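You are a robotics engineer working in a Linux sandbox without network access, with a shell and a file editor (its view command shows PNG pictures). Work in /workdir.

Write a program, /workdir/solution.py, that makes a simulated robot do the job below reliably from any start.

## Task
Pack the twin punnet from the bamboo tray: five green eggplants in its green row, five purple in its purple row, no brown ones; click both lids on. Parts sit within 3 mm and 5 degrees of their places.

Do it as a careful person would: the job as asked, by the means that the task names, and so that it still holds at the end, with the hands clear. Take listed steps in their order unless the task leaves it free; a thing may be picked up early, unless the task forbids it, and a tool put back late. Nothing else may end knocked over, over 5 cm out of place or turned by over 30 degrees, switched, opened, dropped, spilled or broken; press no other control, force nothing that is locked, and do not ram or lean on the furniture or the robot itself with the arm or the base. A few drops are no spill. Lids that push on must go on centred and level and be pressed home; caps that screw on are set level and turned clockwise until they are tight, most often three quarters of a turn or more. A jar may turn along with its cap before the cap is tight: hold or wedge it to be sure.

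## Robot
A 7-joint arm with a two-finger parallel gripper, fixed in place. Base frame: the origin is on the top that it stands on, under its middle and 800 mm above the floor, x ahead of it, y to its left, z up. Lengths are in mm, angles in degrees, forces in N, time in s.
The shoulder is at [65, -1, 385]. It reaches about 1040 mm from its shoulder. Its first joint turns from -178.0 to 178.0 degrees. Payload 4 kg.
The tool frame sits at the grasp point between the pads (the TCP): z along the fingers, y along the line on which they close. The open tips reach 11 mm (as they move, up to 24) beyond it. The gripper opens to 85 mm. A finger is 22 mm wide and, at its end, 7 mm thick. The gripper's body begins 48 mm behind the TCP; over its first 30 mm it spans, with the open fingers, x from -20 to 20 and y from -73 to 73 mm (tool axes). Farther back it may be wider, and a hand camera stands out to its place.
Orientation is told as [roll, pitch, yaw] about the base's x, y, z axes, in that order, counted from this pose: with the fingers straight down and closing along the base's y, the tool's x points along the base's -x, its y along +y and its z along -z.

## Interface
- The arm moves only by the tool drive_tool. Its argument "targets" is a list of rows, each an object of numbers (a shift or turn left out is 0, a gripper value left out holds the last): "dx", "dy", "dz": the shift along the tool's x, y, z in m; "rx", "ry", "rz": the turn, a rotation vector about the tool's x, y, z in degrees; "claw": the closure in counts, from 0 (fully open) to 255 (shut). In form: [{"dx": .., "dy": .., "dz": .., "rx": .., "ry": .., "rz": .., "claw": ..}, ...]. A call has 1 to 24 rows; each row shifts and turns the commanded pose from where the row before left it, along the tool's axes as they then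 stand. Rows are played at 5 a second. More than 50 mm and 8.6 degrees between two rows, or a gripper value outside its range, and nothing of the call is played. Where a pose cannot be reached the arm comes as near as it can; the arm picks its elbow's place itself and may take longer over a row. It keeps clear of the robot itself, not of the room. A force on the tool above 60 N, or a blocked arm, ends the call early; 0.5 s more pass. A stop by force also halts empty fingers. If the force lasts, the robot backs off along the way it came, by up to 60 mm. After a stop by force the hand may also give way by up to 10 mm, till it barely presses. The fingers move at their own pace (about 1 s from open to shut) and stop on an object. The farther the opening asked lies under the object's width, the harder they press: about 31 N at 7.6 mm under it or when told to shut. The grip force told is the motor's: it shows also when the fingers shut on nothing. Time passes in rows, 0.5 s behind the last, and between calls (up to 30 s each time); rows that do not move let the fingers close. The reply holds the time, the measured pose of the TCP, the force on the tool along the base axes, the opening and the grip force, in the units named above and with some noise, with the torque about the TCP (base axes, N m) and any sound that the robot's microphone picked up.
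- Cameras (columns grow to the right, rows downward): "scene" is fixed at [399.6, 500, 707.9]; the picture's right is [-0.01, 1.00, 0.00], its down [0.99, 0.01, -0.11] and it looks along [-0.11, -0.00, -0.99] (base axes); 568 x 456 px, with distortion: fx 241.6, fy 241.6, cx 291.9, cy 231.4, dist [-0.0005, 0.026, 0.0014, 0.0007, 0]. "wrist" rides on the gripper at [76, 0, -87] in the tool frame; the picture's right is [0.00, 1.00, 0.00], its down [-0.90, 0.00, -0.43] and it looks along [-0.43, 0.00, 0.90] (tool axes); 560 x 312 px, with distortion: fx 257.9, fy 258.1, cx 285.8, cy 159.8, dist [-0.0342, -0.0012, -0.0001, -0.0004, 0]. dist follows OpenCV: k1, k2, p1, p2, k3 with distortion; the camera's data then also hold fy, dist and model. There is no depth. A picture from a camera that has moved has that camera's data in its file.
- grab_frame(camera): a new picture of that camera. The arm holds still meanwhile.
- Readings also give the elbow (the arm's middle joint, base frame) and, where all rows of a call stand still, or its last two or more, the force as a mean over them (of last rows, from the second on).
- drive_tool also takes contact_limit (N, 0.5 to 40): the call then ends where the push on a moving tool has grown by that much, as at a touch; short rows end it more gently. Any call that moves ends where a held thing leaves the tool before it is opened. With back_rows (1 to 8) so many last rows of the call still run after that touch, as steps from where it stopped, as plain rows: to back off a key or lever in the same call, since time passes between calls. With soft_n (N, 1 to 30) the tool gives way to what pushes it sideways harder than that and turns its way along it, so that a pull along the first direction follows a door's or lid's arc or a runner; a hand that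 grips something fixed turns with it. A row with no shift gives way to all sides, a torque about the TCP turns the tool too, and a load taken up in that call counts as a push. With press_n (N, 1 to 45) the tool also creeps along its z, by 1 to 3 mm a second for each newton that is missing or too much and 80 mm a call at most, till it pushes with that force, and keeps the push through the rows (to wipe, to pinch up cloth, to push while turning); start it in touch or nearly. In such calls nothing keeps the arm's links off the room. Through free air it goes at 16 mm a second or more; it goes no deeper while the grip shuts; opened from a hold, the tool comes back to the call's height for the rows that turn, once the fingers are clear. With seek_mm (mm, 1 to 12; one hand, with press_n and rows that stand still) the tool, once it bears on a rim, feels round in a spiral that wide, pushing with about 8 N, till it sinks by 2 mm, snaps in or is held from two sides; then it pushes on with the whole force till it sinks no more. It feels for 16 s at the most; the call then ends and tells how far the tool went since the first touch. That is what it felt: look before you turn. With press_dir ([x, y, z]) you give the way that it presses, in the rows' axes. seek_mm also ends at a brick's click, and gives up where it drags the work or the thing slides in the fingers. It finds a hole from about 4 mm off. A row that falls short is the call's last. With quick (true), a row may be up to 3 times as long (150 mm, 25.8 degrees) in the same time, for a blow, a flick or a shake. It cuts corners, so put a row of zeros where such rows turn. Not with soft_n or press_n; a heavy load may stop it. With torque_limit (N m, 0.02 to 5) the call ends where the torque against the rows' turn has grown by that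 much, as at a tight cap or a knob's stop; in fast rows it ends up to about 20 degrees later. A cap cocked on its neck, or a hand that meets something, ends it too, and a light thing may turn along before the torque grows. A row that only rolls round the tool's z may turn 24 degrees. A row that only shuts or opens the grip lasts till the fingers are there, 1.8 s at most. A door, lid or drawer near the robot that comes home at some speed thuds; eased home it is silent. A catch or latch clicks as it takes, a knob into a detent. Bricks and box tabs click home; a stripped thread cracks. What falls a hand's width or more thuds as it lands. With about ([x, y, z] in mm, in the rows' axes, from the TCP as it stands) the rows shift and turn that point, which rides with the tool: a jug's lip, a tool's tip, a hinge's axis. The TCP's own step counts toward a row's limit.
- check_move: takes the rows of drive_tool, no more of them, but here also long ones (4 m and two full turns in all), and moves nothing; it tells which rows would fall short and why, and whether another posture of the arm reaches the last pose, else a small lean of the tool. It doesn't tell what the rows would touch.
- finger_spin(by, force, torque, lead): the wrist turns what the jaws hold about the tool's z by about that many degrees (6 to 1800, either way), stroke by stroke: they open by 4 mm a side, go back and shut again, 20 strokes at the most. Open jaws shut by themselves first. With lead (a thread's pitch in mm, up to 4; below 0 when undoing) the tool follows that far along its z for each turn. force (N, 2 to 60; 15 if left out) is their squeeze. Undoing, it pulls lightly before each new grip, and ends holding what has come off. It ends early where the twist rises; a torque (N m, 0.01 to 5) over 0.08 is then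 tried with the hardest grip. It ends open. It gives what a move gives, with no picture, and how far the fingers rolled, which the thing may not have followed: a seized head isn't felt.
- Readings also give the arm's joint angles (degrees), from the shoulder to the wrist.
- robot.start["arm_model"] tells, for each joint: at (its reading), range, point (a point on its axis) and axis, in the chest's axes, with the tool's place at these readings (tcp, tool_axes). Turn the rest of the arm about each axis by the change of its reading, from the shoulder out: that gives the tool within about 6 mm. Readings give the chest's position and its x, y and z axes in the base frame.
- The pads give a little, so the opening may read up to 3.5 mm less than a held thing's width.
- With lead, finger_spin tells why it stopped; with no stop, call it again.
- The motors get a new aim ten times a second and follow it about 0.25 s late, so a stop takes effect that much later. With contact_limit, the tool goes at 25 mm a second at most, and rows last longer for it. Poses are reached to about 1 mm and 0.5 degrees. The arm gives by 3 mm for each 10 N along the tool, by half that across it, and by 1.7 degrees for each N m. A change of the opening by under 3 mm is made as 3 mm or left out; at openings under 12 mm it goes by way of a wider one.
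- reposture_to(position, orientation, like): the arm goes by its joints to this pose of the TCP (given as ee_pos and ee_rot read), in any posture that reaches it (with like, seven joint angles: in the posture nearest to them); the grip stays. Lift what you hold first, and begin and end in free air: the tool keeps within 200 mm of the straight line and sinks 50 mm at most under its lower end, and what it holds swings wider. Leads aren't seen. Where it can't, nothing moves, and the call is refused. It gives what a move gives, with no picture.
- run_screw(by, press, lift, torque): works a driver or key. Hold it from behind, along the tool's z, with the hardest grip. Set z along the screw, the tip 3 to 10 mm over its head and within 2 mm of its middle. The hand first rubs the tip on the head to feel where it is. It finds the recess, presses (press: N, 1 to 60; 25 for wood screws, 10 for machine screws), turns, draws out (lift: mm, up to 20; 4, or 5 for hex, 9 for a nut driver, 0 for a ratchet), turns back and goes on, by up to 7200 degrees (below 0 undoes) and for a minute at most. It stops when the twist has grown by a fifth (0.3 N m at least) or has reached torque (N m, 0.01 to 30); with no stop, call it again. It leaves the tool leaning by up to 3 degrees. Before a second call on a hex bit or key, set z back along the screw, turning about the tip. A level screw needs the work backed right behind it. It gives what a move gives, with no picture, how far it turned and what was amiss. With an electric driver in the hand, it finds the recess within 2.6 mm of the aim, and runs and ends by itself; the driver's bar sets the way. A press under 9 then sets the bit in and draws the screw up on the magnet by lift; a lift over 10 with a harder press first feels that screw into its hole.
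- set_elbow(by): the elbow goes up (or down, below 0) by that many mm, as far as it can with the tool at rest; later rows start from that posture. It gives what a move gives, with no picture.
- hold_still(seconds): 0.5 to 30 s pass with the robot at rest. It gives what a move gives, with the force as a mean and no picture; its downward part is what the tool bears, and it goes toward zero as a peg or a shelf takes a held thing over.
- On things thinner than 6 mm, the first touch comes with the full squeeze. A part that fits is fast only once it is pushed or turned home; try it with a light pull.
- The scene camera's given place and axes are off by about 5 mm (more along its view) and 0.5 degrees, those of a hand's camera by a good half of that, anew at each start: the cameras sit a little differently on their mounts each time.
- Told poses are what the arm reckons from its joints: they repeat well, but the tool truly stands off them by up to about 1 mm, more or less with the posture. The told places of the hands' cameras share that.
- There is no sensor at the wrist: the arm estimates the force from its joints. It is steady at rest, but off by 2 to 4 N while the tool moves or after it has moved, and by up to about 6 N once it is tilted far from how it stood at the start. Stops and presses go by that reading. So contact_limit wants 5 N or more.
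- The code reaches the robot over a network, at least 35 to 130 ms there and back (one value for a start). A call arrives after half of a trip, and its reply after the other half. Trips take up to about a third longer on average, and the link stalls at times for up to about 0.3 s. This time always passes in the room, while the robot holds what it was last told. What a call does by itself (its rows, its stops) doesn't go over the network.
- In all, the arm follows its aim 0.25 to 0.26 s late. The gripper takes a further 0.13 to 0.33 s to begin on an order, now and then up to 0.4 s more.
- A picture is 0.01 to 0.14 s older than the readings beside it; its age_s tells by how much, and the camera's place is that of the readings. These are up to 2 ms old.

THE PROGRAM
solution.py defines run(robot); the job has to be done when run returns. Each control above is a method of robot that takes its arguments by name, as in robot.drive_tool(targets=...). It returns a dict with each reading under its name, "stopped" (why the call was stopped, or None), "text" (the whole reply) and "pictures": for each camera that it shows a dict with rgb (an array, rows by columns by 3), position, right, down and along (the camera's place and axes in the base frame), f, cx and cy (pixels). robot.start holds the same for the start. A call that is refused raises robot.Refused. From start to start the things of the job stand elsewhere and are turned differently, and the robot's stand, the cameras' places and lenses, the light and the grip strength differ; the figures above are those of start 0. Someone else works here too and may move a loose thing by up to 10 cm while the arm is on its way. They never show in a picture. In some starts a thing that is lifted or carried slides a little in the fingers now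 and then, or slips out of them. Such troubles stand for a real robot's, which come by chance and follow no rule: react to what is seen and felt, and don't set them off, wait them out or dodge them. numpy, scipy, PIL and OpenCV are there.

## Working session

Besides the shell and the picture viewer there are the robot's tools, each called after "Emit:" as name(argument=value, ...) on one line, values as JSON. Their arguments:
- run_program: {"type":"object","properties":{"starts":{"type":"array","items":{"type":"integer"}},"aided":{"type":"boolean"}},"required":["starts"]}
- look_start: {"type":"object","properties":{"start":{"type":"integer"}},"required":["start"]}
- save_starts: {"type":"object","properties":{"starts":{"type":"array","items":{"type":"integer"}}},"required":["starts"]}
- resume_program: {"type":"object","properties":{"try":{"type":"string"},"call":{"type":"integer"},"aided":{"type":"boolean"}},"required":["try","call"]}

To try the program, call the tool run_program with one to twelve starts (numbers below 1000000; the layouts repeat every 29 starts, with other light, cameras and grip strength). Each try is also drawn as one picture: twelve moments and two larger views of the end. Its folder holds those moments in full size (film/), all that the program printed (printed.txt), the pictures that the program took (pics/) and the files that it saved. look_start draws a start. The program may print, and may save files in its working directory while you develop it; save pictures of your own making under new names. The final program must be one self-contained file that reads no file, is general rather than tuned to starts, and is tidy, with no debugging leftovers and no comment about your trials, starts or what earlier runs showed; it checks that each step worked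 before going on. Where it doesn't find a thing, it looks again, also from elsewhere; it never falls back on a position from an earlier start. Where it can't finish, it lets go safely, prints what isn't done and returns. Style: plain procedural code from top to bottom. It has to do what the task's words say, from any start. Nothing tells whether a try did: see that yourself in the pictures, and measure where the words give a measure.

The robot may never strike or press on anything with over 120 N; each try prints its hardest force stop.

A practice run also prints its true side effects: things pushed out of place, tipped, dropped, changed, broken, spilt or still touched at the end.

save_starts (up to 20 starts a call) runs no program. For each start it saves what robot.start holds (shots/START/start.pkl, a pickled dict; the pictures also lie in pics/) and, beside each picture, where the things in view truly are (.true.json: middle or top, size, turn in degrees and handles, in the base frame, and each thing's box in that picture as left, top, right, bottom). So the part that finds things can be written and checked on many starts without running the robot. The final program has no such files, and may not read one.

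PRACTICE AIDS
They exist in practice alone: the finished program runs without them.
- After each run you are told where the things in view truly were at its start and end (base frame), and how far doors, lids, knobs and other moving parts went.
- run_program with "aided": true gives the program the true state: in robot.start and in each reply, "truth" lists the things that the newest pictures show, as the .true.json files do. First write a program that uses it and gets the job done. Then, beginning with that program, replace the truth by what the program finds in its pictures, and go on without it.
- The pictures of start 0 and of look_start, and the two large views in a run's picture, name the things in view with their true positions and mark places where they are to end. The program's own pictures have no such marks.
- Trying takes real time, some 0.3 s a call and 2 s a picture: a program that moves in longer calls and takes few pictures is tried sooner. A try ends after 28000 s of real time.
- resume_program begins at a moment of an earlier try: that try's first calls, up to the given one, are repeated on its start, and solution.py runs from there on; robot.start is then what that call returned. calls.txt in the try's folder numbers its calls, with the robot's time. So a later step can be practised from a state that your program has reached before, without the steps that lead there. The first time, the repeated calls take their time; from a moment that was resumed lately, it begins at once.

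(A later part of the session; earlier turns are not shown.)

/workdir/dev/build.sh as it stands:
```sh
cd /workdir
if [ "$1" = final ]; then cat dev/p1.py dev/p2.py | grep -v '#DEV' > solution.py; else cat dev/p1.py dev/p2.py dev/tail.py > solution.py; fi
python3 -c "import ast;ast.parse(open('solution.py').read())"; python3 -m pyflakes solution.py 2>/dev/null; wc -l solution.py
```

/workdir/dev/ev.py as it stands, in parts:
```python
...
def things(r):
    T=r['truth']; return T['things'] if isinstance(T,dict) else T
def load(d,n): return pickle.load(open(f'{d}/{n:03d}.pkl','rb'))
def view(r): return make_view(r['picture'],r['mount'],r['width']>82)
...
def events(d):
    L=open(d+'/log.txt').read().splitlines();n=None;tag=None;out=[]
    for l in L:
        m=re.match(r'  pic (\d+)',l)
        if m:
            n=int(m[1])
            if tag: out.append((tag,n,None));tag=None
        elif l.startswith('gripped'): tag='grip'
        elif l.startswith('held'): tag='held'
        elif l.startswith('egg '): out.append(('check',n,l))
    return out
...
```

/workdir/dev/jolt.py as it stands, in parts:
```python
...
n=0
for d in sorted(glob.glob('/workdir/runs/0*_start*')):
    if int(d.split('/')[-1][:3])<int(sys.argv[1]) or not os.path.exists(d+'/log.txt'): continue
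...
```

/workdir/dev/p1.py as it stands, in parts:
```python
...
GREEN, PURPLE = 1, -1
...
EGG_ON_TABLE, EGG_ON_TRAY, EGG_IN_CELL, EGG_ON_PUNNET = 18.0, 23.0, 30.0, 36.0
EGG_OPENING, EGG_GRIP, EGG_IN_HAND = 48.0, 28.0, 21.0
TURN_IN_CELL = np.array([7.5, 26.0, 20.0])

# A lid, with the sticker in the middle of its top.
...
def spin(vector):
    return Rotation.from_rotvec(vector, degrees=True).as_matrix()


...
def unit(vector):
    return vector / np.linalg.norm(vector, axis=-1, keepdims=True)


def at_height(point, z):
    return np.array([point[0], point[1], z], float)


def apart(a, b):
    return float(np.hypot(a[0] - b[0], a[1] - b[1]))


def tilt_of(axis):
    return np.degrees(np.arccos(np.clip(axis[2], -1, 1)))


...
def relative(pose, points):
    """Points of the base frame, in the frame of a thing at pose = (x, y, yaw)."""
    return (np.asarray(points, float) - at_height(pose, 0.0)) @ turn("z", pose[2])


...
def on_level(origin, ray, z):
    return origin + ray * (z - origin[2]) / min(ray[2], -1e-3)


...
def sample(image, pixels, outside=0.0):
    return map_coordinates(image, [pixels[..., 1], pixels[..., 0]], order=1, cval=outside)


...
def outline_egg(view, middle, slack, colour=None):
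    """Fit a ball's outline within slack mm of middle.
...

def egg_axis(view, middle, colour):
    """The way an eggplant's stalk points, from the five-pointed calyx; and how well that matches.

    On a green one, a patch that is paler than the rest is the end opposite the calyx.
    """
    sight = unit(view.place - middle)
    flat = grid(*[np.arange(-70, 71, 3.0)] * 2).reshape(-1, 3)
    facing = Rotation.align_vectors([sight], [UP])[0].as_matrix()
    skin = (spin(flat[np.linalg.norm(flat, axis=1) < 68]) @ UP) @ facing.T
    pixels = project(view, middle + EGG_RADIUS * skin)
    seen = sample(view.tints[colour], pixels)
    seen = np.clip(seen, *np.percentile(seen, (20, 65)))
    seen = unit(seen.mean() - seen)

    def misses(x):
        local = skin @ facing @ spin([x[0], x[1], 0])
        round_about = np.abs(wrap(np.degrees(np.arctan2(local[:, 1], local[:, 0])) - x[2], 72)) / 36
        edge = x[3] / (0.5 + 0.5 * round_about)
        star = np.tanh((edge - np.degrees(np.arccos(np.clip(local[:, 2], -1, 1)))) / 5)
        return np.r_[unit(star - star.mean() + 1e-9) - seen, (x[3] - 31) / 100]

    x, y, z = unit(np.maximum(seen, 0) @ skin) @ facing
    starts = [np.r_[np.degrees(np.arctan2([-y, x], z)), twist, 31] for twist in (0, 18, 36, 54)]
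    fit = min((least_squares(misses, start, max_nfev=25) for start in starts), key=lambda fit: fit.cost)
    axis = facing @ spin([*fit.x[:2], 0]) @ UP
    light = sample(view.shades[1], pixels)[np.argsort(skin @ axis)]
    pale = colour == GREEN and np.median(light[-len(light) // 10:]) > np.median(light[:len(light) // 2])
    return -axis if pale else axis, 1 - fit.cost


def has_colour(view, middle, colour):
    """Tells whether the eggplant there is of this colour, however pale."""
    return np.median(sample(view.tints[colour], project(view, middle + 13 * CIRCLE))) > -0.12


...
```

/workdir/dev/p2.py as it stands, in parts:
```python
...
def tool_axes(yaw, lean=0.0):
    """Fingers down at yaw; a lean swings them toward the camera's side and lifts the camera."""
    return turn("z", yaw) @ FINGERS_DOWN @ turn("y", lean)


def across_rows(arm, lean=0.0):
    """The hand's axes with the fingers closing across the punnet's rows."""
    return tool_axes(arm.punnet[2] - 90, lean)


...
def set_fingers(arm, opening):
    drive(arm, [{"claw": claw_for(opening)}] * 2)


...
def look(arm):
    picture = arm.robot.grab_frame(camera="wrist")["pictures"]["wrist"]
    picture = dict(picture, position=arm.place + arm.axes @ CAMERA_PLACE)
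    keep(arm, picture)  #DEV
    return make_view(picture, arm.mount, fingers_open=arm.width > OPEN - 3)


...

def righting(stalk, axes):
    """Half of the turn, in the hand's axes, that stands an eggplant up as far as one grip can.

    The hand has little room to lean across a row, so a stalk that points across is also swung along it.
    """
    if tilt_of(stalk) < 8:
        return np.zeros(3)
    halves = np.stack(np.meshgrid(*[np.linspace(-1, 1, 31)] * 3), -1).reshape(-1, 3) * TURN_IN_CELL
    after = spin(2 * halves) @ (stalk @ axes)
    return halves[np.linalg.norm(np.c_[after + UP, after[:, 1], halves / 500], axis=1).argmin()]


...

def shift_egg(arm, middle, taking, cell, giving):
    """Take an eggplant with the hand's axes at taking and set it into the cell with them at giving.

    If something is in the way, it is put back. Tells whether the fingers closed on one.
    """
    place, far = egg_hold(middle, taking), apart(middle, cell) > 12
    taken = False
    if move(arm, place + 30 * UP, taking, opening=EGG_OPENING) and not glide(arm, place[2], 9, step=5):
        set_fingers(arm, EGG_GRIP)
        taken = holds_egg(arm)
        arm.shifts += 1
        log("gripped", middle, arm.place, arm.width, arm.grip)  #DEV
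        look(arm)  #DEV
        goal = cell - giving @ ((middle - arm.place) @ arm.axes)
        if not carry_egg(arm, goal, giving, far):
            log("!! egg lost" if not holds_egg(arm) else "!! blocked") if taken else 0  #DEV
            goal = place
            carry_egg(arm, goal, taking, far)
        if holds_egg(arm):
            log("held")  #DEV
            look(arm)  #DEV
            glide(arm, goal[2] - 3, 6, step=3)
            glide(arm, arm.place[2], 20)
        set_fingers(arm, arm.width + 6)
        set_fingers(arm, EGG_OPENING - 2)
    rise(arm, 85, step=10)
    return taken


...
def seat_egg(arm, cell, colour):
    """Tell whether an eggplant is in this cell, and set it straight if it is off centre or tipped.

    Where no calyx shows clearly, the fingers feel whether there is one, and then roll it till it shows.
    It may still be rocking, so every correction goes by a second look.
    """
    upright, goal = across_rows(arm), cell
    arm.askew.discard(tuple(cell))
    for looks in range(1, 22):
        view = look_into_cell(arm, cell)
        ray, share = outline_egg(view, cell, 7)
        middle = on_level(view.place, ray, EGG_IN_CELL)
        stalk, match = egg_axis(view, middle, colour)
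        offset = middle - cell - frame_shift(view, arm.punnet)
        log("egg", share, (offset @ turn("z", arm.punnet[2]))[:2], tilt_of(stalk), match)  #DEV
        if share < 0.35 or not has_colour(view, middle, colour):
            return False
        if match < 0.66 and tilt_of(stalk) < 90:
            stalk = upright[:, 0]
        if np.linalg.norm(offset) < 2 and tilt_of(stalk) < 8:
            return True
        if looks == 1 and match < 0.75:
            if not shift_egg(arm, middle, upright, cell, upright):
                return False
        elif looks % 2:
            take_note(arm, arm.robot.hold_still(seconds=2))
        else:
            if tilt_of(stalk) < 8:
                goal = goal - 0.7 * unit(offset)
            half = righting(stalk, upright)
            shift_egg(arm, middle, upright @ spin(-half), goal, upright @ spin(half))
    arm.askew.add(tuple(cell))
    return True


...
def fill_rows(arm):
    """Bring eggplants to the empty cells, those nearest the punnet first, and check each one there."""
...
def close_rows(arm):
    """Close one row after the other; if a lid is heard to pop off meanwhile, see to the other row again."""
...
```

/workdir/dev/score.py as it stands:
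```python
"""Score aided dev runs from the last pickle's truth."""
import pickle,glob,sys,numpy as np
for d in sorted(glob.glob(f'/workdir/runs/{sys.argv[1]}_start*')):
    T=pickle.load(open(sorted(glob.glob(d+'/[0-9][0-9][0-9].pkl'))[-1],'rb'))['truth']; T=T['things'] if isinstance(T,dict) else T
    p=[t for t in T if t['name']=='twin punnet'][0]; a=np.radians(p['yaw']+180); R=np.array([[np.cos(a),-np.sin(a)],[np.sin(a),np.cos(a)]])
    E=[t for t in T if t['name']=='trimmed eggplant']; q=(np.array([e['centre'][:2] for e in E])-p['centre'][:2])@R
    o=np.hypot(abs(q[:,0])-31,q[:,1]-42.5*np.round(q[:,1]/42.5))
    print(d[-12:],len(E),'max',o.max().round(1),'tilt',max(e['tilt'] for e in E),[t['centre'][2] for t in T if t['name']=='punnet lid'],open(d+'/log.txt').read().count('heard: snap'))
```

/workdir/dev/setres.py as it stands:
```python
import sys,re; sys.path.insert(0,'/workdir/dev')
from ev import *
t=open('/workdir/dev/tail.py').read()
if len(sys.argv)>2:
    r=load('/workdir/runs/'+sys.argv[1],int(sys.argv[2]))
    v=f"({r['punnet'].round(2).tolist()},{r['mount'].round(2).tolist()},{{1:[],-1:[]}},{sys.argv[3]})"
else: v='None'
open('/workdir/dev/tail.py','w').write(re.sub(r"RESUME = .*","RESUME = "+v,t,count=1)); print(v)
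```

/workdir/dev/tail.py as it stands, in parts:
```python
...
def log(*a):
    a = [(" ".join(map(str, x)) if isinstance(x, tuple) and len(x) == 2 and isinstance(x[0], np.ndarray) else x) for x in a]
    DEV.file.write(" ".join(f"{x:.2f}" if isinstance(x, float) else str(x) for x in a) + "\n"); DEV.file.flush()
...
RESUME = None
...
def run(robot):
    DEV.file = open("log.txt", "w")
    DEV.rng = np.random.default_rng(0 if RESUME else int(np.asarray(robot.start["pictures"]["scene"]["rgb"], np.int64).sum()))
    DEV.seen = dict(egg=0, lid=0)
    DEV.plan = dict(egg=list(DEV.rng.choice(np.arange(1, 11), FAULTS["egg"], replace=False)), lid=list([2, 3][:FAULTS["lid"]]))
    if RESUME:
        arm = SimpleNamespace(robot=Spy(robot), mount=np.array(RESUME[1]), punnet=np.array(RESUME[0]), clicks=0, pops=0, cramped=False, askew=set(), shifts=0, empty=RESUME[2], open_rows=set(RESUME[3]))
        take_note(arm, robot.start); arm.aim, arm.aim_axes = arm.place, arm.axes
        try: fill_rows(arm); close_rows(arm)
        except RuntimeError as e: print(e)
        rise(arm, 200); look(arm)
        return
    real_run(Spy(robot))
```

View /workdir/dev/b.png

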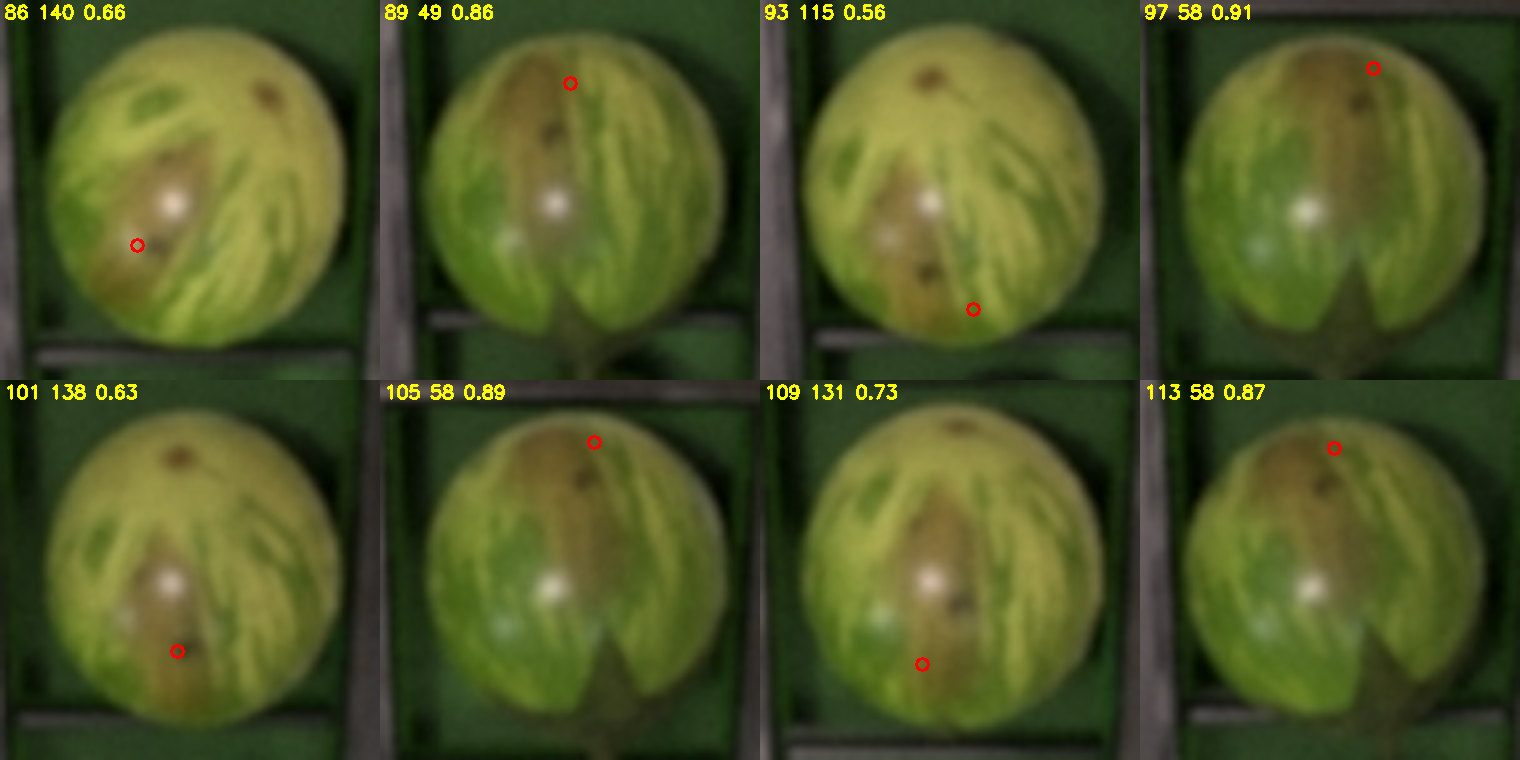

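```bash
cd /workdir && cat > dev/eg6.py <<'E'
import sys,os,inspect; sys.path.insert(0,'/workdir/dev')
from ev import *
import p1
src=inspect.getsource(p1.egg_axis).replace("return -axis if pale else axis, 1 - fit.cost","""o=np.argsort(skin @ axis); D=[]
    for ch in range(3):
        l=sample(view.shades[ch], pixels)[o]; D.append(np.median(l[-len(l)//10:])-np.median(l[:len(l)//2]))
    return axis, 1-fit.cost, D""").replace('def egg_axis','def axis2')
exec(src)
def one(d):
    out=[]
    try: ev=events(d)
    except Exception: return out
    for i,(tag,n,l) in enumerate(ev):
        if tag!='check': continue
        try: r=load(d,n)
        except Exception: continue
        if r.get('truth') is None or r['punnet'] is None: continue
        p,R=r['ee']; q=p+60*R[:,0]; rel=relative(r['punnet'],q)
        if abs(rel[0]-31)>3 or abs(p[2]-102)>3: continue
        E=[t for t in things(r) if t['name']=='trimmed eggplant' and apart(t['centre'],q)<12]
        if not E: continue
        t=E[0]
        if t['tilt']<6 and (n+len(d))%3: continue
        v=view(r); cell=at_height(q,30); ray,share=outline_egg(v,cell,7); m=on_level(v.place,ray,30)
        if share<.35 or not has_colour(v,m,1): continue
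        a,match,D=axis2(v,m,1)
        # the stalk's azimuth: the model's middle lies toward the stalk from the ball's
        az=(np.array(t['centre'])-m)[:2]@unit(a[:2])
        out.append((d[-12:],n,t['tilt'],tilt_of(a),match,*D,az))
    return out
from multiprocessing import Pool
ds=[d for d in sorted(glob.glob('/workdir/runs/0*_start*')) if os.path.exists(d+'/log.txt') and int(d.split('/')[-1][:3])>=14]
with Pool(4) as P: A=sum(P.map(one,ds),[])
pickle.dump(A,open('/workdir/dev/eg6.pkl','wb'))
X=np.array([a[2:] for a in A]); np.set_printoptions(precision=2)
for lo,hi in ((0,6),(6,30),(30,60),(60,100),(100,181)):
    m=(X[:,0]>=lo)&(X[:,0]<hi)
    if m.any(): print(lo,hi,m.sum(),'red',np.percentile(X[m,3],(0,5,50,95,100)),'green',np.percentile(X[m,4],(0,5,50,95,100)))
E
OMP_NUM_THREADS=1 python3 dev/eg6.py; python3 - <<'E'
import pickle
A=pickle.load(open('/workdir/dev/eg6.pkl','rb'))
last=None
for a in sorted(A,key=lambda a:a[2]):
    if 25<a[2]<120 and (a[0],a[2])!=last: print(a[0],a[1],'true',a[2],'fit %.0f match %.2f  r %.2f g %.2f b %.2f az %.1f'%a[3:]); last=(a[0],a[2])
E
```

```text
0 6 316 red [-0.34 -0.31 -0.2   0.05  0.11] green [-0.56 -0.53 -0.41 -0.21 -0.17]
6 30 63 red [-0.46 -0.44 -0.22  0.02  0.04] green [-0.59 -0.55 -0.48 -0.25 -0.25]
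30 60 27 red [-0.59 -0.56 -0.46 -0.14 -0.12] green [-0.72 -0.71 -0.64 -0.52 -0.5 ]
60 100 43 red [-0.4  -0.28  0.15  0.6   0.72] green [-0.61 -0.55 -0.09  0.37  0.42]
100 181 223 red [0.18 0.24 0.5  0.6  0.69] green [0.06 0.14 0.29 0.37 0.42]
035_start177 139 true 26 fit 27 match 0.63  r -0.42 g -0.50 b -0.08 az 1.8
036_start178 108 true 26 fit 30 match 0.93  r -0.10 g -0.53 b -0.18 az 1.7
035_start194 32 true 35 fit 37 match 0.92  r -0.15 g -0.52 b -0.25 az 2.1
021_start129 83 true 36 fit 39 match 0.88  r -0.46 g -0.68 b -0.31 az 1.9
021_start127 49 true 42 fit 44 match 0.60  r -0.59 g -0.72 b -0.39 az 1.6
021_start129 86 true 42 fit 47 match 0.79  r -0.54 g -0.71 b -0.40 az 2.1
035_start170 92 true 42 fit 43 match 0.78  r -0.45 g -0.58 b -0.17 az 1.2
036_start179 64 true 45 fit 54 match 0.84  r -0.12 g -0.54 b -0.28 az 2.8
035_start194 28 true 46 fit 47 match 0.85  r -0.24 g -0.62 b -0.35 az 2.8
046_start120 45 true 46 fit 47 match 0.68  r -0.45 g -0.57 b -0.12 az 3.3
035_start178 43 true 52 fit 56 match 0.92  r -0.16 g -0.53 b -0.28 az 2.9
036_start180 92 true 54 fit 53 match 0.74  r -0.32 g -0.64 b -0.40 az 2.4
020_start126 59 true 56 fit 59 match 0.73  r -0.49 g -0.64 b -0.21 az 2.7
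021_start120 49 true 56 fit 57 match 0.72  r -0.49 g -0.62 b -0.19 az 3.1
036_start178 100 true 61 fit 40 match 0.39  r -0.18 g -0.48 b -0.30 az 1.8
046_start191 43 true 61 fit 63 match 0.89  r -0.26 g -0.54 b -0.16 az 3.5
036_start178 90 true 62 fit 46 match 0.33  r -0.28 g -0.54 b -0.35 az 2.7
036_start177 33 true 70 fit 61 match 0.33  r 0.03 g -0.11 b -0.09 az 1.5
046_start182 97 true 71 fit 58 match 0.91  r 0.12 g -0.14 b 0.16 az -3.7
036_start180 82 true 74 fit 59 match 0.45  r 0.72 g 0.42 b 0.65 az -2.2
036_start179 60 true 78 fit 94 match 0.61  r 0.54 g 0.26 b 0.55 az -3.1
046_start182 121 true 79 fit 54 match 0.89  r 0.15 g -0.09 b 0.19 az -3.8
036_start180 88 true 81 fit 66 match 0.62  r 0.60 g 0.26 b 0.54 az -2.5
046_start182 89 true 82 fit 49 match 0.86  r 0.22 g -0.02 b 0.20 az -3.1
021_start126 75 true 85 fit 70 match 0.66  r 0.34 g 0.20 b 0.38 az -3.7
035_start170 49 true 85 fit 44 match 0.43  r 0.59 g 0.38 b 0.58 az -1.5
046_start191 37 true 85 fit 54 match 0.53  r -0.40 g -0.60 b -0.29 az 4.4
036_start178 104 true 98 fit 64 match 0.77  r 0.52 g 0.22 b 0.45 az -2.8
035_start177 37 true 102 fit 42 match 0.75  r 0.55 g 0.33 b 0.56 az -2.8
020_start120 77 true 106 fit 65 match 0.87  r 0.44 g 0.22 b 0.48 az -2.6
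035_start194 65 true 108 fit 53 match 0.79  r 0.37 g 0.20 b 0.18 az -2.4
036_start178 96 true 113 fit 59 match 0.84  r 0.68 g 0.33 b 0.61 az -2.1
046_start182 109 true 114 fit 49 match 0.73  r 0.27 g 0.14 b 0.34 az -3.2
035_start180 87 true 115 fit 47 match 0.84  r 0.67 g 0.34 b 0.55 az -2.2
```

```bash
cd /workdir && python3 - <<'E'
import pickle,numpy as np
np.set_printoptions(precision=2,suppress=True)
A=pickle.load(open('/workdir/dev/eg6.pkl','rb')); X=np.array([a[2:] for a in A])
wrong=(X[:,0]>60)&(X[:,6]<0)|(X[:,0]>100)
for name,w in dict(r=(1,0,0),g=(0,1,0),b=(0,0,1),rg=(.5,.5,0),rgb=(.33,.33,.33),rb=(.5,0,.5)).items():
    s=X[:,3:6]@w
    print(name,'right: all',np.sort(s[~wrong])[-3:],'fit>25',np.sort(s[~wrong&(X[:,1]>25)])[-3:],'wrong',np.sort(s[wrong])[:3])
print(np.sort(X[wrong,1])[:8])
E
```

```text
r right: all [0.07 0.08 0.11] fit>25 [-0.1   0.03  0.05] wrong [0.09 0.11 0.12]
g right: all [-0.17 -0.11 -0.09] fit>25 [-0.48 -0.11 -0.09] wrong [-0.14 -0.13 -0.13]
b right: all [0.24 0.24 0.26] fit>25 [-0.07 -0.02  0.05] wrong [0.12 0.15 0.15]
rg right: all [-0.04 -0.03 -0.02] fit>25 [-0.31 -0.04 -0.02] wrong [-0.02 -0.01 -0.  ]
rgb right: all [0.04 0.05 0.06] fit>25 [-0.25 -0.05 -0.04] wrong [0.03 0.05 0.05]
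rb right: all [0.16 0.17 0.17] fit>25 [-0.14 -0.03 -0.02] wrong [0.1  0.13 0.14]
[18.01 18.66 19.39 19.81 19.82 19.97 20.15 20.24]
```

```bash
cd /workdir && python3 - <<'E'
s=open('dev/p1.py').read()
a='''    light = sample(view.shades[1], pixels)[np.argsort(skin @ axis)]
    pale = colour == GREEN and np.median(light[-len(light) // 10:]) > np.median(light[:len(light) // 2])
    return -axis if pale else axis, 1 - fit.cost
'''
b='''    light = np.array([sample(shade, pixels) for shade in view.shades]).T[np.argsort(skin @ axis)]
    paler = np.median(light[-len(light) // 10:], axis=0) - np.median(light[:len(light) // 2], axis=0)
    far_end = colour == GREEN and (paler[1] > 0 or (tilt_of(axis) > 30 and paler.mean() > 0))
    return -axis if far_end else axis, 1 - fit.cost
'''
assert a in s
s=s.replace(a,b)
open('dev/p1.py','w').write(s)
t=open('dev/eg6.py').read()
t=t.replace('return -axis if pale else axis','return -axis if far_end else axis').replace('abs(rel[0]-31)','abs(rel[0]+31)').replace('has_colour(v,m,1)','has_colour(v,m,-1)').replace('axis2(v,m,1)','axis2(v,m,-1)').replace('eg6.pkl','eg7.pkl')
open('dev/eg7.py','w').write(t)
E
OMP_NUM_THREADS=1 python3 dev/eg7.py; python3 - <<'E'
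import pickle
A=pickle.load(open('/workdir/dev/eg7.pkl','rb'))
last=None
for a in sorted(A,key=lambda a:a[2]):
    if 25<a[2] and (a[0],a[2]//4)!=last: print(a[0],a[1],'true',a[2],'fit %.0f match %.2f  r %.2f g %.2f b %.2f az %.1f'%a[3:]); last=(a[0],a[2]//4)
E
```

```text
0 6 355 red [-0.35 -0.32 -0.19 -0.08 -0.05] green [-0.13 -0.08  0.07  0.15  0.18]
6 30 159 red [-0.41 -0.38 -0.2  -0.09 -0.06] green [-0.19 -0.15 -0.    0.11  0.17]
30 60 26 red [-0.41 -0.4  -0.33 -0.21 -0.19] green [-0.17 -0.17 -0.07  0.08  0.11]
60 100 39 red [-0.43 -0.38 -0.1   0.25  0.36] green [-0.27 -0.17  0.16  0.38  0.47]
100 181 41 red [-0.09 -0.01  0.07  0.18  0.22] green [0.07 0.14 0.27 0.47 0.51]
020_start124 64 true 26 fit 26 match 0.96  r -0.23 g 0.05 b -0.39 az 1.4
035_start177 84 true 26 fit 26 match 0.93  r -0.38 g -0.17 b -0.62 az 1.2
035_start178 102 true 33 fit 32 match 0.94  r -0.32 g 0.02 b -0.50 az 0.4
035_start178 94 true 36 fit 39 match 0.95  r -0.33 g 0.02 b -0.51 az 0.5
035_start180 38 true 36 fit 36 match 0.95  r -0.38 g -0.12 b -0.54 az 1.2
036_start177 107 true 36 fit 38 match 0.94  r -0.31 g -0.17 b -0.57 az 2.1
034_start194 44 true 37 fit 41 match 0.94  r -0.19 g 0.11 b -0.37 az 0.8
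036_start179 22 true 40 fit 42 match 0.94  r -0.33 g -0.06 b -0.49 az 1.0
035_start178 90 true 42 fit 44 match 0.95  r -0.33 g 0.04 b -0.50 az 1.1
035_start180 34 true 42 fit 43 match 0.90  r -0.41 g -0.11 b -0.57 az 0.9
035_start194 104 true 42 fit 47 match 0.93  r -0.32 g -0.15 b -0.59 az 1.8
036_start177 191 true 45 fit 47 match 0.90  r -0.28 g -0.14 b -0.51 az 1.7
034_start194 38 true 49 fit 48 match 0.92  r -0.24 g 0.07 b -0.41 az 1.2
016_start121 35 true 52 fit 53 match 0.92  r -0.20 g 0.08 b -0.38 az 2.0
035_start180 30 true 58 fit 69 match 0.85  r -0.39 g -0.09 b -0.53 az 2.1
035_start177 327 true 61 fit 66 match 0.83  r -0.31 g -0.13 b -0.53 az 2.1
036_start178 35 true 61 fit 65 match 0.76  r -0.43 g -0.27 b -0.68 az 3.6
046_start205 32 true 61 fit 63 match 0.79  r -0.35 g -0.15 b -0.59 az 1.8
035_start178 86 true 62 fit 67 match 0.90  r -0.38 g -0.02 b -0.55 az 1.4
036_start177 103 true 62 fit 67 match 0.77  r -0.19 g -0.01 b -0.34 az 1.7
036_start180 61 true 63 fit 63 match 0.82  r -0.33 g -0.14 b -0.61 az 3.1
021_start129 47 true 64 fit 40 match 0.81  r -0.18 g 0.07 b -0.34 az 1.7
034_start194 35 true 65 fit 60 match 0.73  r -0.20 g 0.09 b -0.38 az 2.1
036_start179 18 true 67 fit 80 match 0.74  r -0.29 g -0.03 b -0.43 az 2.0
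036_start177 187 true 68 fit 53 match 0.73  r 0.12 g 0.27 b 0.17 az 0.9
035_start178 82 true 77 fit 44 match 0.68  r -0.15 g 0.03 b -0.18 az 1.9
036_start177 183 true 79 fit 45 match 0.63  r 0.06 g 0.30 b 0.15 az 2.6
034_start194 32 true 82 fit 37 match 0.74  r -0.10 g 0.16 b -0.02 az 2.0
036_start177 179 true 84 fit 26 match 0.42  r 0.36 g 0.47 b 0.33 az 5.2
036_start177 175 true 89 fit 45 match 0.66  r -0.01 g 0.24 b 0.07 az 2.8
036_start179 12 true 90 fit 60 match 0.69  r 0.10 g 0.17 b 0.14 az 1.4
036_start178 29 true 91 fit 71 match 0.64  r -0.01 g 0.20 b 0.01 az -4.4
016_start119 38 true 93 fit 37 match 0.48  r 0.07 g 0.24 b 0.16 az 3.3
035_start178 78 true 95 fit 34 match 0.72  r 0.01 g 0.20 b 0.06 az 2.0
036_start179 15 true 95 fit 64 match 0.69  r 0.10 g 0.22 b 0.15 az 2.0
020_start119 45 true 96 fit 4 match 0.47  r 0.24 g 0.38 b 0.24 az 3.5
016_start119 57 true 99 fit 3 match 0.53  r 0.33 g 0.43 b 0.32 az 2.2
036_start177 169 true 106 fit 34 match 0.66  r -0.03 g 0.18 b 0.05 az 2.0
035_start179 16 true 108 fit 28 match 0.59  r 0.11 g 0.19 b 0.10 az 2.6
036_start180 55 true 108 fit 41 match 0.52  r -0.09 g 0.14 b -0.02 az -3.3
016_start120 40 true 131 fit 40 match 0.68  r 0.01 g 0.24 b 0.07 az -2.0
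035_start177 118 true 131 fit 60 match 0.77  r 0.17 g 0.45 b 0.16 az 0.0
016_start124 63 true 132 fit 42 match 0.49  r 0.10 g 0.20 b 0.17 az -0.8
021_start128 70 true 132 fit 49 match 0.56  r 0.01 g 0.07 b 0.03 az -2.3
035_start179 12 true 133 fit 41 match 0.70  r 0.07 g 0.20 b 0.10 az 1.7
```

```bash
cd /workdir && cp dev/p2.py dev/p2_046.py && python3 - <<'E'
s=open('dev/p2.py').read()
def rep(a,b):
    global s
    assert s.count(a)==1,(s.count(a),a)
    s=s.replace(a,b)
rep('''def righting(stalk, axes):
    """Half of the turn, in the hand's axes, that stands an eggplant up as far as one grip can.
''','''def righting(stalk, axes, room):
    """Half of the turn, in the hand's axes, that stands an eggplant up as far as one grip has room to.
''')
rep('.reshape(-1, 3) * TURN_IN_CELL','.reshape(-1, 3) * room')
rep('def shift_egg(arm, middle, taking, cell, giving):','def shift_egg(arm, middle, taking, cell, giving, opening=EGG_OPENING):')
rep('taking, opening=EGG_OPENING) and not glide','taking, opening=opening) and not glide')
rep('''        set_fingers(arm, arm.width + 6)
        set_fingers(arm, EGG_OPENING - 2)
''','''        set_fingers(arm, min(arm.width + 6, opening))
        if opening > arm.width + 4:
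            set_fingers(arm, opening - 2)
''')
rep('''    It may still be rocking, so every correction goes by a second look.
    """
    upright, goal = across_rows(arm), cell
''','''    It may still be rocking, so every correction goes by a second look. Beside a closed lid
    the fingers only fit in between the eggplants.
    """
    upright, opening, room, goal = across_rows(arm), EGG_OPENING, TURN_ACROSS_ROW, cell
    if -colour not in arm.open_rows:
        upright, opening, room = tool_axes(arm.punnet[2] - 180), EGG_TIGHT_OPENING, TURN_ALONG_ROW
''')
rep('if not shift_egg(arm, middle, upright, cell, upright):','if not shift_egg(arm, middle, upright, cell, upright, opening):')
rep('''            half = righting(stalk, upright)
            shift_egg(arm, middle, upright @ spin(-half), goal, upright @ spin(half))
''','''            half = righting(stalk, upright, room)
            shift_egg(arm, middle, upright @ spin(-half), goal, upright @ spin(half), opening)
''')
open('dev/p2.py','w').write(s)
s=open('dev/p1.py').read()
rep('''EGG_OPENING, EGG_GRIP, EGG_IN_HAND = 48.0, 28.0, 21.0
TURN_IN_CELL = np.array([7.5, 26.0, 20.0])
''','''EGG_OPENING, EGG_TIGHT_OPENING, EGG_GRIP, EGG_IN_HAND = 48.0, 36.5, 28.0, 21.0
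TURN_ACROSS_ROW, TURN_ALONG_ROW = np.array([7.5, 26.0, 20.0]), np.array([4.0, 15.0, 3.0])
''')
open('dev/p1.py','w').write(s)
t=open('dev/tail.py').read()
t=t.replace("try: fill_rows(arm); close_rows(arm)","try: (pack_rows if RESUME[3] == [-1] else fill_rows)(arm); close_rows(arm)")
open('dev/tail.py','w').write(t)
E
sed -i 's/^FAULTS = .*/FAULTS = dict(egg=0, lid=0)/' dev/tail.py; for s in 209 160 182; do grep -B3 "== recheck" runs/046_start$s/log.txt | grep pic; done; python3 dev/setres.py 046_start160 60 '[-1]'; sh dev/build.sh
```

```text
  pic 120 call 456 
  pic 113 call 437 
  pic 259 call 1087 
([378.5, 333.51, 45.09],[0.78, -3.54, 4.38, -0.46, 0.29, 0.11],{1:[],-1:[]},[-1])
1385 solution.py
```

Emit:
resume_program(try="046_start160", call=437, aided=true)

```text
start 160: the program ran to its end; ended at 1185 s after 447 calls; force stops 0; side effects: none; picture: runs/047_start160/film.png
truly, at the start (base frame, mm): trimmed eggplant middle [527.0, 545.0, 24.0], turned 11.0 degrees; trimmed eggplant middle [487.0, 506.0, 24.0], turned 151.0 degrees; trimmed eggplant middle [448.0, 465.0, 24.0], turned -23.0 degrees; trimmed eggplant middle [530.0, 465.0, 24.0], turned 46.0 degrees; trimmed eggplant middle [489.0, 424.0, 24.0], turned 38.0 degrees; trimmed eggplant middle [616.0, 462.0, 24.0], turned -103.0 degrees; trimmed eggplant middle [573.0, 423.0, 24.0], turned -50.0 degrees; trimmed eggplant middle [530.0, 378.0, 24.0], turned 124.0 degrees; trimmed eggplant middle [611.0, 382.0, 24.0], turned -164.0 degrees; trimmed eggplant middle [571.0, 341.0, 24.0], turned -137.0 degrees; punnet lid middle [296.0, 227.0, 21.0], turned -137.0 degrees; punnet lid middle [213.0, 180.0, 21.0], turned -135.0 degrees; twin punnet middle [379.0,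 332.0, 18.0], turned -135.0 degrees
truly, at the end (base frame, mm): trimmed eggplant middle [340.0, 414.0, 31.0], turned 97.0 degrees; trimmed eggplant middle [359.0, 307.0, 31.0], turned 148.0 degrees; trimmed eggplant middle [460.0, 293.0, 31.0], turned -23.0 degrees; trimmed eggplant middle [328.0, 338.0, 31.0], turned 38.0 degrees; trimmed eggplant middle [431.0, 324.0, 31.0], turned 37.0 degrees; trimmed eggplant middle [297.0, 371.0, 31.0], turned -6.0 degrees; trimmed eggplant middle [374.0, 385.0, 31.0], turned -51.0 degrees; trimmed eggplant middle [418.0, 248.0, 31.0], turned 123.0 degrees; trimmed eggplant middle [401.0, 353.0, 31.0], turned -100.0 degrees; trimmed eggplant middle [389.0, 275.0, 31.0], turned -141.0 degrees; punnet lid middle [401.0, 354.0, 39.0], turned -135.0 degrees; punnet lid middle [357.0, 310.0, 39.0], turned 45.0 degrees; twin punnet middle [379.0, 332.0, 18.0], turned -135.0 degrees; bamboo tray middle [551.0, 442.0, 8.0], turned -135.0 degrees; spoiled eggplant middle [572.0, 505.0, 24.0], turned 144.0 degrees; spoiled eggplant middle [653.0, 421.0, 24.0], turned 173.0 degrees
truly, parts that move: scale needle turns from -60 (shut) to 410 (open) degrees: -0 at the start, -0 to -0 on the way, -0 at the end
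```

```bash
cd /workdir && python3 dev/score.py 047; grep -E "^(egg|gripped|!!|row|  sink)" runs/047_start160/log.txt | sed -E 's/stopped in row.*/STOP/' | cut -c1-80 | head -70
```

```text
047_start160 10 max 5.4 tilt 12 [39.0, 39.0] 1
egg 0.68 [-0.3  0.6] 5.95 0.91
egg 0.75 [-0.3  1.4] 2.02 0.93
egg 0.58 [5.1 2.6] 16.56 0.93
egg 0.50 [5.  2.6] 16.75 0.92
  sink 51.82 [358.2 316.4  59.5] 36.30 [-0.8 -0.7  3. ] 0 STOP
egg 0.69 [5.2 0.8] 14.11 0.91
egg 0.69 [5.1 0.7] 14.80 0.91
  sink 51.82 [359.2 314.9  56.7] 36.30 [ 0.9 -0.1  2.1] 0 STOP
egg 0.64 [ 4.2 -0.8] 18.80 0.93
egg 0.65 [ 4.3 -0.4] 17.35 0.93
  sink 51.96 [358.2 315.1  52.1] 36.30 [-1.7 -0.1  4.7] 0 
gripped [359.8 314.1  30. ] [358.3 314.9  51.6] 33.20 11.50
  sink 48.07 [354.1 307.   51.1] 33.20 [ 0.9 -0.7  2.1] 0 STOP
  sink 51.10 [354.  307.1  51.1] 33.20 [ 1.  -0.7  1.9] 0 
egg 0.76 [-0.7 -1. ] 4.40 0.94
egg 0.68 [-2.9  3.9] 30.32 0.92
egg 0.65 [-3.   3.6] 29.70 0.92
  sink 51.67 [323.7 341.   56.7] 36.30 [1.1 0.9 3.1] 0 STOP
egg 0.71 [-2.6  4.9] 28.20 0.92
egg 0.71 [-2.7  4.6] 28.46 0.92
  sink 51.51 [323.4 342.3  56.6] 36.30 [ 0.7 -1.4  4.4] 0 STOP
egg 0.64 [-2.9  4.6] 28.85 0.92
egg 0.61 [-2.8  4.8] 28.46 0.93
  sink 51.67 [323.  342.4  56.5] 36.30 [ 0.9 -1.   3.9] 0 STOP
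egg 0.67 [-3.   4.7] 29.43 0.92
egg 0.58 [-2.9  4.6] 29.29 0.92
  sink 51.67 [323.8 342.1  56.5] 36.30 [ 2.1 -0.8  4.8] 0 STOP
egg 0.61 [-2.8  5. ] 29.53 0.92
egg 0.67 [-2.9  5. ] 29.18 0.92
  sink 51.67 [323.3 341.8  56.3] 36.30 [ 0.4 -0.2  2.8] 0 STOP
egg 0.65 [-2.8  4.8] 28.76 0.92
egg 0.60 [-1.7  4.4] 30.45 0.94
  sink 52.09 [324.9 344.1  55.8] 36.30 [ 2.5 -3.7  8.9] 0 
gripped [321.6 343.5  30. ] [324.7 344.6  55.9] 31.90 9.80
  sink 51.34 [331.7 349.6  54.1] 31.90 [ 1.  -0.9  6.6] 0 
  sink 54.10 [331.7 349.6  54.1] 31.90 [ 1.6 -0.5  2.3] 0 
egg 0.61 [-1.3  0.3] 12.51 0.91
egg 0.65 [-1.2 -0.4] 8.79 0.90
  sink 51.17 [327.3 340.   58.2] 36.00 [-0.2 -2.7  1.2] 0 STOP
egg 0.69 [-1.5  2.5] 19.50 0.92
egg 0.69 [-1.5  2.7] 20.84 0.92
  sink 51.51 [324.4 341.2  52.5] 36.00 [ 1.5 -3.2  4.6] 0 
gripped [323.  342.3  30. ] [324.2 341.3  51.5] 32.50 9.80
  sink 48.42 [324.7 342.1  51.5] 32.50 [-1.2 -1.   3.7] 0 STOP
  sink 51.50 [324.4 340.7  51.3] 32.50 [-1.6 -1.   3. ] 0 
egg 0.57 [1.7 2.3] 3.45 0.93
egg 0.57 [1.8 2.2] 3.01 0.93
  sink 51.00 [326.  343.8  51.3] 36.30 [ 1.  -0.6  4.6] 0 
gripped [325.7 344.1  30. ] [325.4 344.6  51.7] 32.90 11.90
  sink 48.70 [326.6 341.3  51.4] 32.90 [ 0.7 -0.2  2.6] 0 STOP
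  sink 51.40 [326.6 341.3  51.4] 32.90 [ 0.6 -0.3  2.5] 0 
egg 0.76 [-0.4 -0.5] 5.74 0.92
egg 0.76 [2.4 5. ] 13.44 0.93
egg 0.75 [2.2 5.2] 14.04 0.93
  sink 51.26 [294.1 376.   51.2] 36.00 [-0.6 -1.   1.2] 0 
gripped [294.5 376.   30. ] [294.  375.5  51.4] 33.20 11.60
  sink 47.60 [292.5 367.   50.4] 33.20 [-0.3 -0.5  3. ] 0 STOP
  sink 50.40 [292.1 367.1  50.6] 33.20 [-0.7 -0.5  2.8] 0 
egg 0.81 [ 4.1 -0.3] 11.30 0.94
egg 0.81 [ 4.  -0.1] 12.28 0.94
  sink 51.19 [298.5 373.   51.8] 36.30 [ 0.4 -1.4  3.2] 0 
gripped [299.1 373.6  30. ] [298.5 372.9  51.7] 32.90 11.10
  sink 48.07 [292.1 368.4  50.9] 32.90 [ 0.1 -0.4  3.2] 0 STOP
  sink 50.90 [292.1 368.3  50.8] 32.90 [ 0.1 -0.2  1.9] 0 
egg 0.79 [2.4 0.5] 3.45 0.94
egg 0.82 [2.2 0.4] 3.84 0.94
  sink 51.00 [297.4 373.2  51.2] 36.30 [1.5 0.2 1.5] 0 
gripped [297.9 372.8  30. ] [297.6 373.1  51. ] 33.20 11.40
  sink 48.00 [295.  371.5  50.8] 33.20 [0.1 0.6 1.5] 0 STOP
  sink 50.80 [295.  371.5  50.8] 33.20 [0.  0.7 1.3] 0 
```

```bash
cd /workdir && ls dev && cat dev/build.sh && cat dev/tail.py && diff dev/p2_046.py dev/p2.py
```

```text
005_start11_cal.npy
005_start2_cal.npy
a.png
b.png
build.sh
cal.py
cal010.pkl
cal2.py
cur.py
eg5.py
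eg6.pkl
eg6.py
eg7.pkl
eg7.py
ev.py
ev2.py
ev3.py
ev4.py
ev5.py
ev6.py
ex1.py
ex2.py
ex3.py
ex4.py
ex5.py
ex6.py
ex7.py
exp.py
final_031.py
final_037.py
final_v1.py
geo.py
geo2.py
geo3.py
joints.py
jolt.py
l170.py
lib.py
m031.py
m037.py
m038.py
mont.py
occ.py
over.py
over0.png
over1.png
over2.png
p1.py
p1_031.py
p1_037.py
p1_043.py
p1_v20.py
p1b.py
p2.py
p2_031.py
p2_037.py
p2_043.py
p2_046.py
p2_old.py
p2_v20.py
plans.py
plate.py
replay.py
score.py
seq.py
setres.py
show170.py
sum.py
t1.py
t2.py
t20.py
t21.py
t22.py
t23.py
t24.py
t25.py
t26.pk
t26.py
t3.py
t4.py
t5.py
t6.py
t7.py
t8.py
t9.py
tail.py
tilted.pkl
tilted.py
tip1.py
trace.py
tshow.py
tstat.npy
tstat.py
vis.py
cd /workdir
if [ "$1" = final ]; then cat dev/p1.py dev/p2.py | grep -v '#DEV' > solution.py; else cat dev/p1.py dev/p2.py dev/tail.py > solution.py; fi
python3 -c "import ast;ast.parse(open('solution.py').read())"; python3 -m pyflakes solution.py 2>/dev/null; wc -l solution.py


import pickle
np.set_printoptions(suppress=True, precision=1, linewidth=200)
DEV = SimpleNamespace(n=0, truth=None, arm=None, file=None)
def log(*a):
    a = [(" ".join(map(str, x)) if isinstance(x, tuple) and len(x) == 2 and isinstance(x[0], np.ndarray) else x) for x in a]
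    DEV.file.write(" ".join(f"{x:.2f}" if isinstance(x, float) else str(x) for x in a) + "\n"); DEV.file.flush()
def keep(arm, picture):
    DEV.arm = arm
    pickle.dump(dict(picture=picture, ee=(arm.place, arm.axes), width=arm.width, mount=arm.mount, punnet=arm.punnet, truth=DEV.truth), open(f"{DEV.n:03d}.pkl", "wb"))
    near = ""
    if DEV.truth is not None and arm.punnet is not None and arm.place[2] < 140:
        T = DEV.truth["things"] if isinstance(DEV.truth, dict) else DEV.truth
        near = [(t["name"][-3:], t["centre"], t["yaw"], t["tilt"]) for t in T if t["name"] != "twin punnet" and apart(t["centre"], arm.place) < 20]
    log("  pic", DEV.n, "call", DEV.calls, near); DEV.n += 1
FAULTS = dict(egg=0, lid=0)
RESUME = ([378.5, 333.51, 45.09],[0.78, -3.54, 4.38, -0.46, 0.29, 0.11],{1:[],-1:[]},[-1])
def inject(rows):
    """Development only: open the jaws for a moment in mid carry, to practise the recovery."""
    arm = DEV.arm
    if arm is None or arm.grip < 1.5 or len(rows) < 4 or arm.place[2] < 95 or (arm.width > 42 and arm.place[2] > 150): return rows
    if np.hypot(rows[0].get("dx", 0), rows[0].get("dy", 0)) < 0.008: return rows
    kind = "egg" if arm.width < 36 else "lid"
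    if kind == "lid" and arm.place[2] > 150: return rows
    DEV.seen[kind] += 1
    if DEV.seen[kind] not in DEV.plan[kind]: return rows
    i = int(DEV.rng.integers(0, len(rows) - 2))
    log("!! injected", kind, i, len(rows))
    rows = [dict(r) for r in rows]
    rows[i]["claw"] = claw_for(40 if kind == "egg" else 56)
    return rows + [{}, {}, {"claw": claw_for(EGG_GRIP if kind == "egg" else LID_WIDTH - LID_SQUEEZE)}]
class Spy:
    def __init__(s, r): s.r = r; s.start = r.start; s.Refused = r.Refused; DEV.calls = 0
    def __getattr__(s, name):
        def f(**k):
            DEV.calls += 1
            if name == "drive_tool": k["targets"] = inject(k["targets"])
            out = getattr(s.r, name)(**k)
            if name == "grab_frame": DEV.truth = out.get("truth")
            for l in out.get("text", "").splitlines():
                if l.startswith("heard"): log("  ##", l)
            return out
        return f
real_run = run
def run(robot):
    DEV.file = open("log.txt", "w")
    DEV.rng = np.random.default_rng(0 if RESUME else int(np.asarray(robot.start["pictures"]["scene"]["rgb"], np.int64).sum()))
    DEV.seen = dict(egg=0, lid=0)
    DEV.plan = dict(egg=list(DEV.rng.choice(np.arange(1, 11), FAULTS["egg"], replace=False)), lid=list([2, 3][:FAULTS["lid"]]))
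    if RESUME:
        arm = SimpleNamespace(robot=Spy(robot), mount=np.array(RESUME[1]), punnet=np.array(RESUME[0]), clicks=0, pops=0, cramped=False, askew=set(), shifts=0, empty=RESUME[2], open_rows=set(RESUME[3]))
        take_note(arm, robot.start); arm.aim, arm.aim_axes = arm.place, arm.axes
        try: (pack_rows if RESUME[3] == [-1] else fill_rows)(arm); close_rows(arm)
        except RuntimeError as e: print(e)
        rise(arm, 200); look(arm)
        return
    real_run(Spy(robot))
281,282c281,282
< def righting(stalk, axes):
<     """Half of the turn, in the hand's axes, that stands an eggplant up as far as one grip can.
---
> def righting(stalk, axes, room):
>     """Half of the turn, in the hand's axes, that stands an eggplant up as far as one grip has room to.
288c288
<     halves = np.stack(np.meshgrid(*[np.linspace(-1, 1, 31)] * 3), -1).reshape(-1, 3) * TURN_IN_CELL
---
>     halves = np.stack(np.meshgrid(*[np.linspace(-1, 1, 31)] * 3), -1).reshape(-1, 3) * room
302c302
< def shift_egg(arm, middle, taking, cell, giving):
---
> def shift_egg(arm, middle, taking, cell, giving, opening=EGG_OPENING):
309c309
<     if move(arm, place + 30 * UP, taking, opening=EGG_OPENING) and not glide(arm, place[2], 9, step=5):
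---
>     if move(arm, place + 30 * UP, taking, opening=opening) and not glide(arm, place[2], 9, step=5):
325,326c325,327
<         set_fingers(arm, arm.width + 6)
<         set_fingers(arm, EGG_OPENING - 2)
---
>         set_fingers(arm, min(arm.width + 6, opening))
>         if opening > arm.width + 4:
>             set_fingers(arm, opening - 2)
341c342,343
<     It may still be rocking, so every correction goes by a second look.
---
>     It may still be rocking, so every correction goes by a second look. Beside a closed lid
>     the fingers only fit in between the eggplants.
343c345,347
<     upright, goal = across_rows(arm), cell
---
>     upright, opening, room, goal = across_rows(arm), EGG_OPENING, TURN_ACROSS_ROW, cell
>     if -colour not in arm.open_rows:
>         upright, opening, room = tool_axes(arm.punnet[2] - 180), EGG_TIGHT_OPENING, TURN_ALONG_ROW
359c363
<             if not shift_egg(arm, middle, upright, cell, upright):
---
>             if not shift_egg(arm, middle, upright, cell, upright, opening):
366,367c370,371
<             half = righting(stalk, upright)
<             shift_egg(arm, middle, upright @ spin(-half), goal, upright @ spin(half))
---
>             half = righting(stalk, upright, room)
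>             shift_egg(arm, middle, upright @ spin(-half), goal, upright @ spin(half), opening)
```

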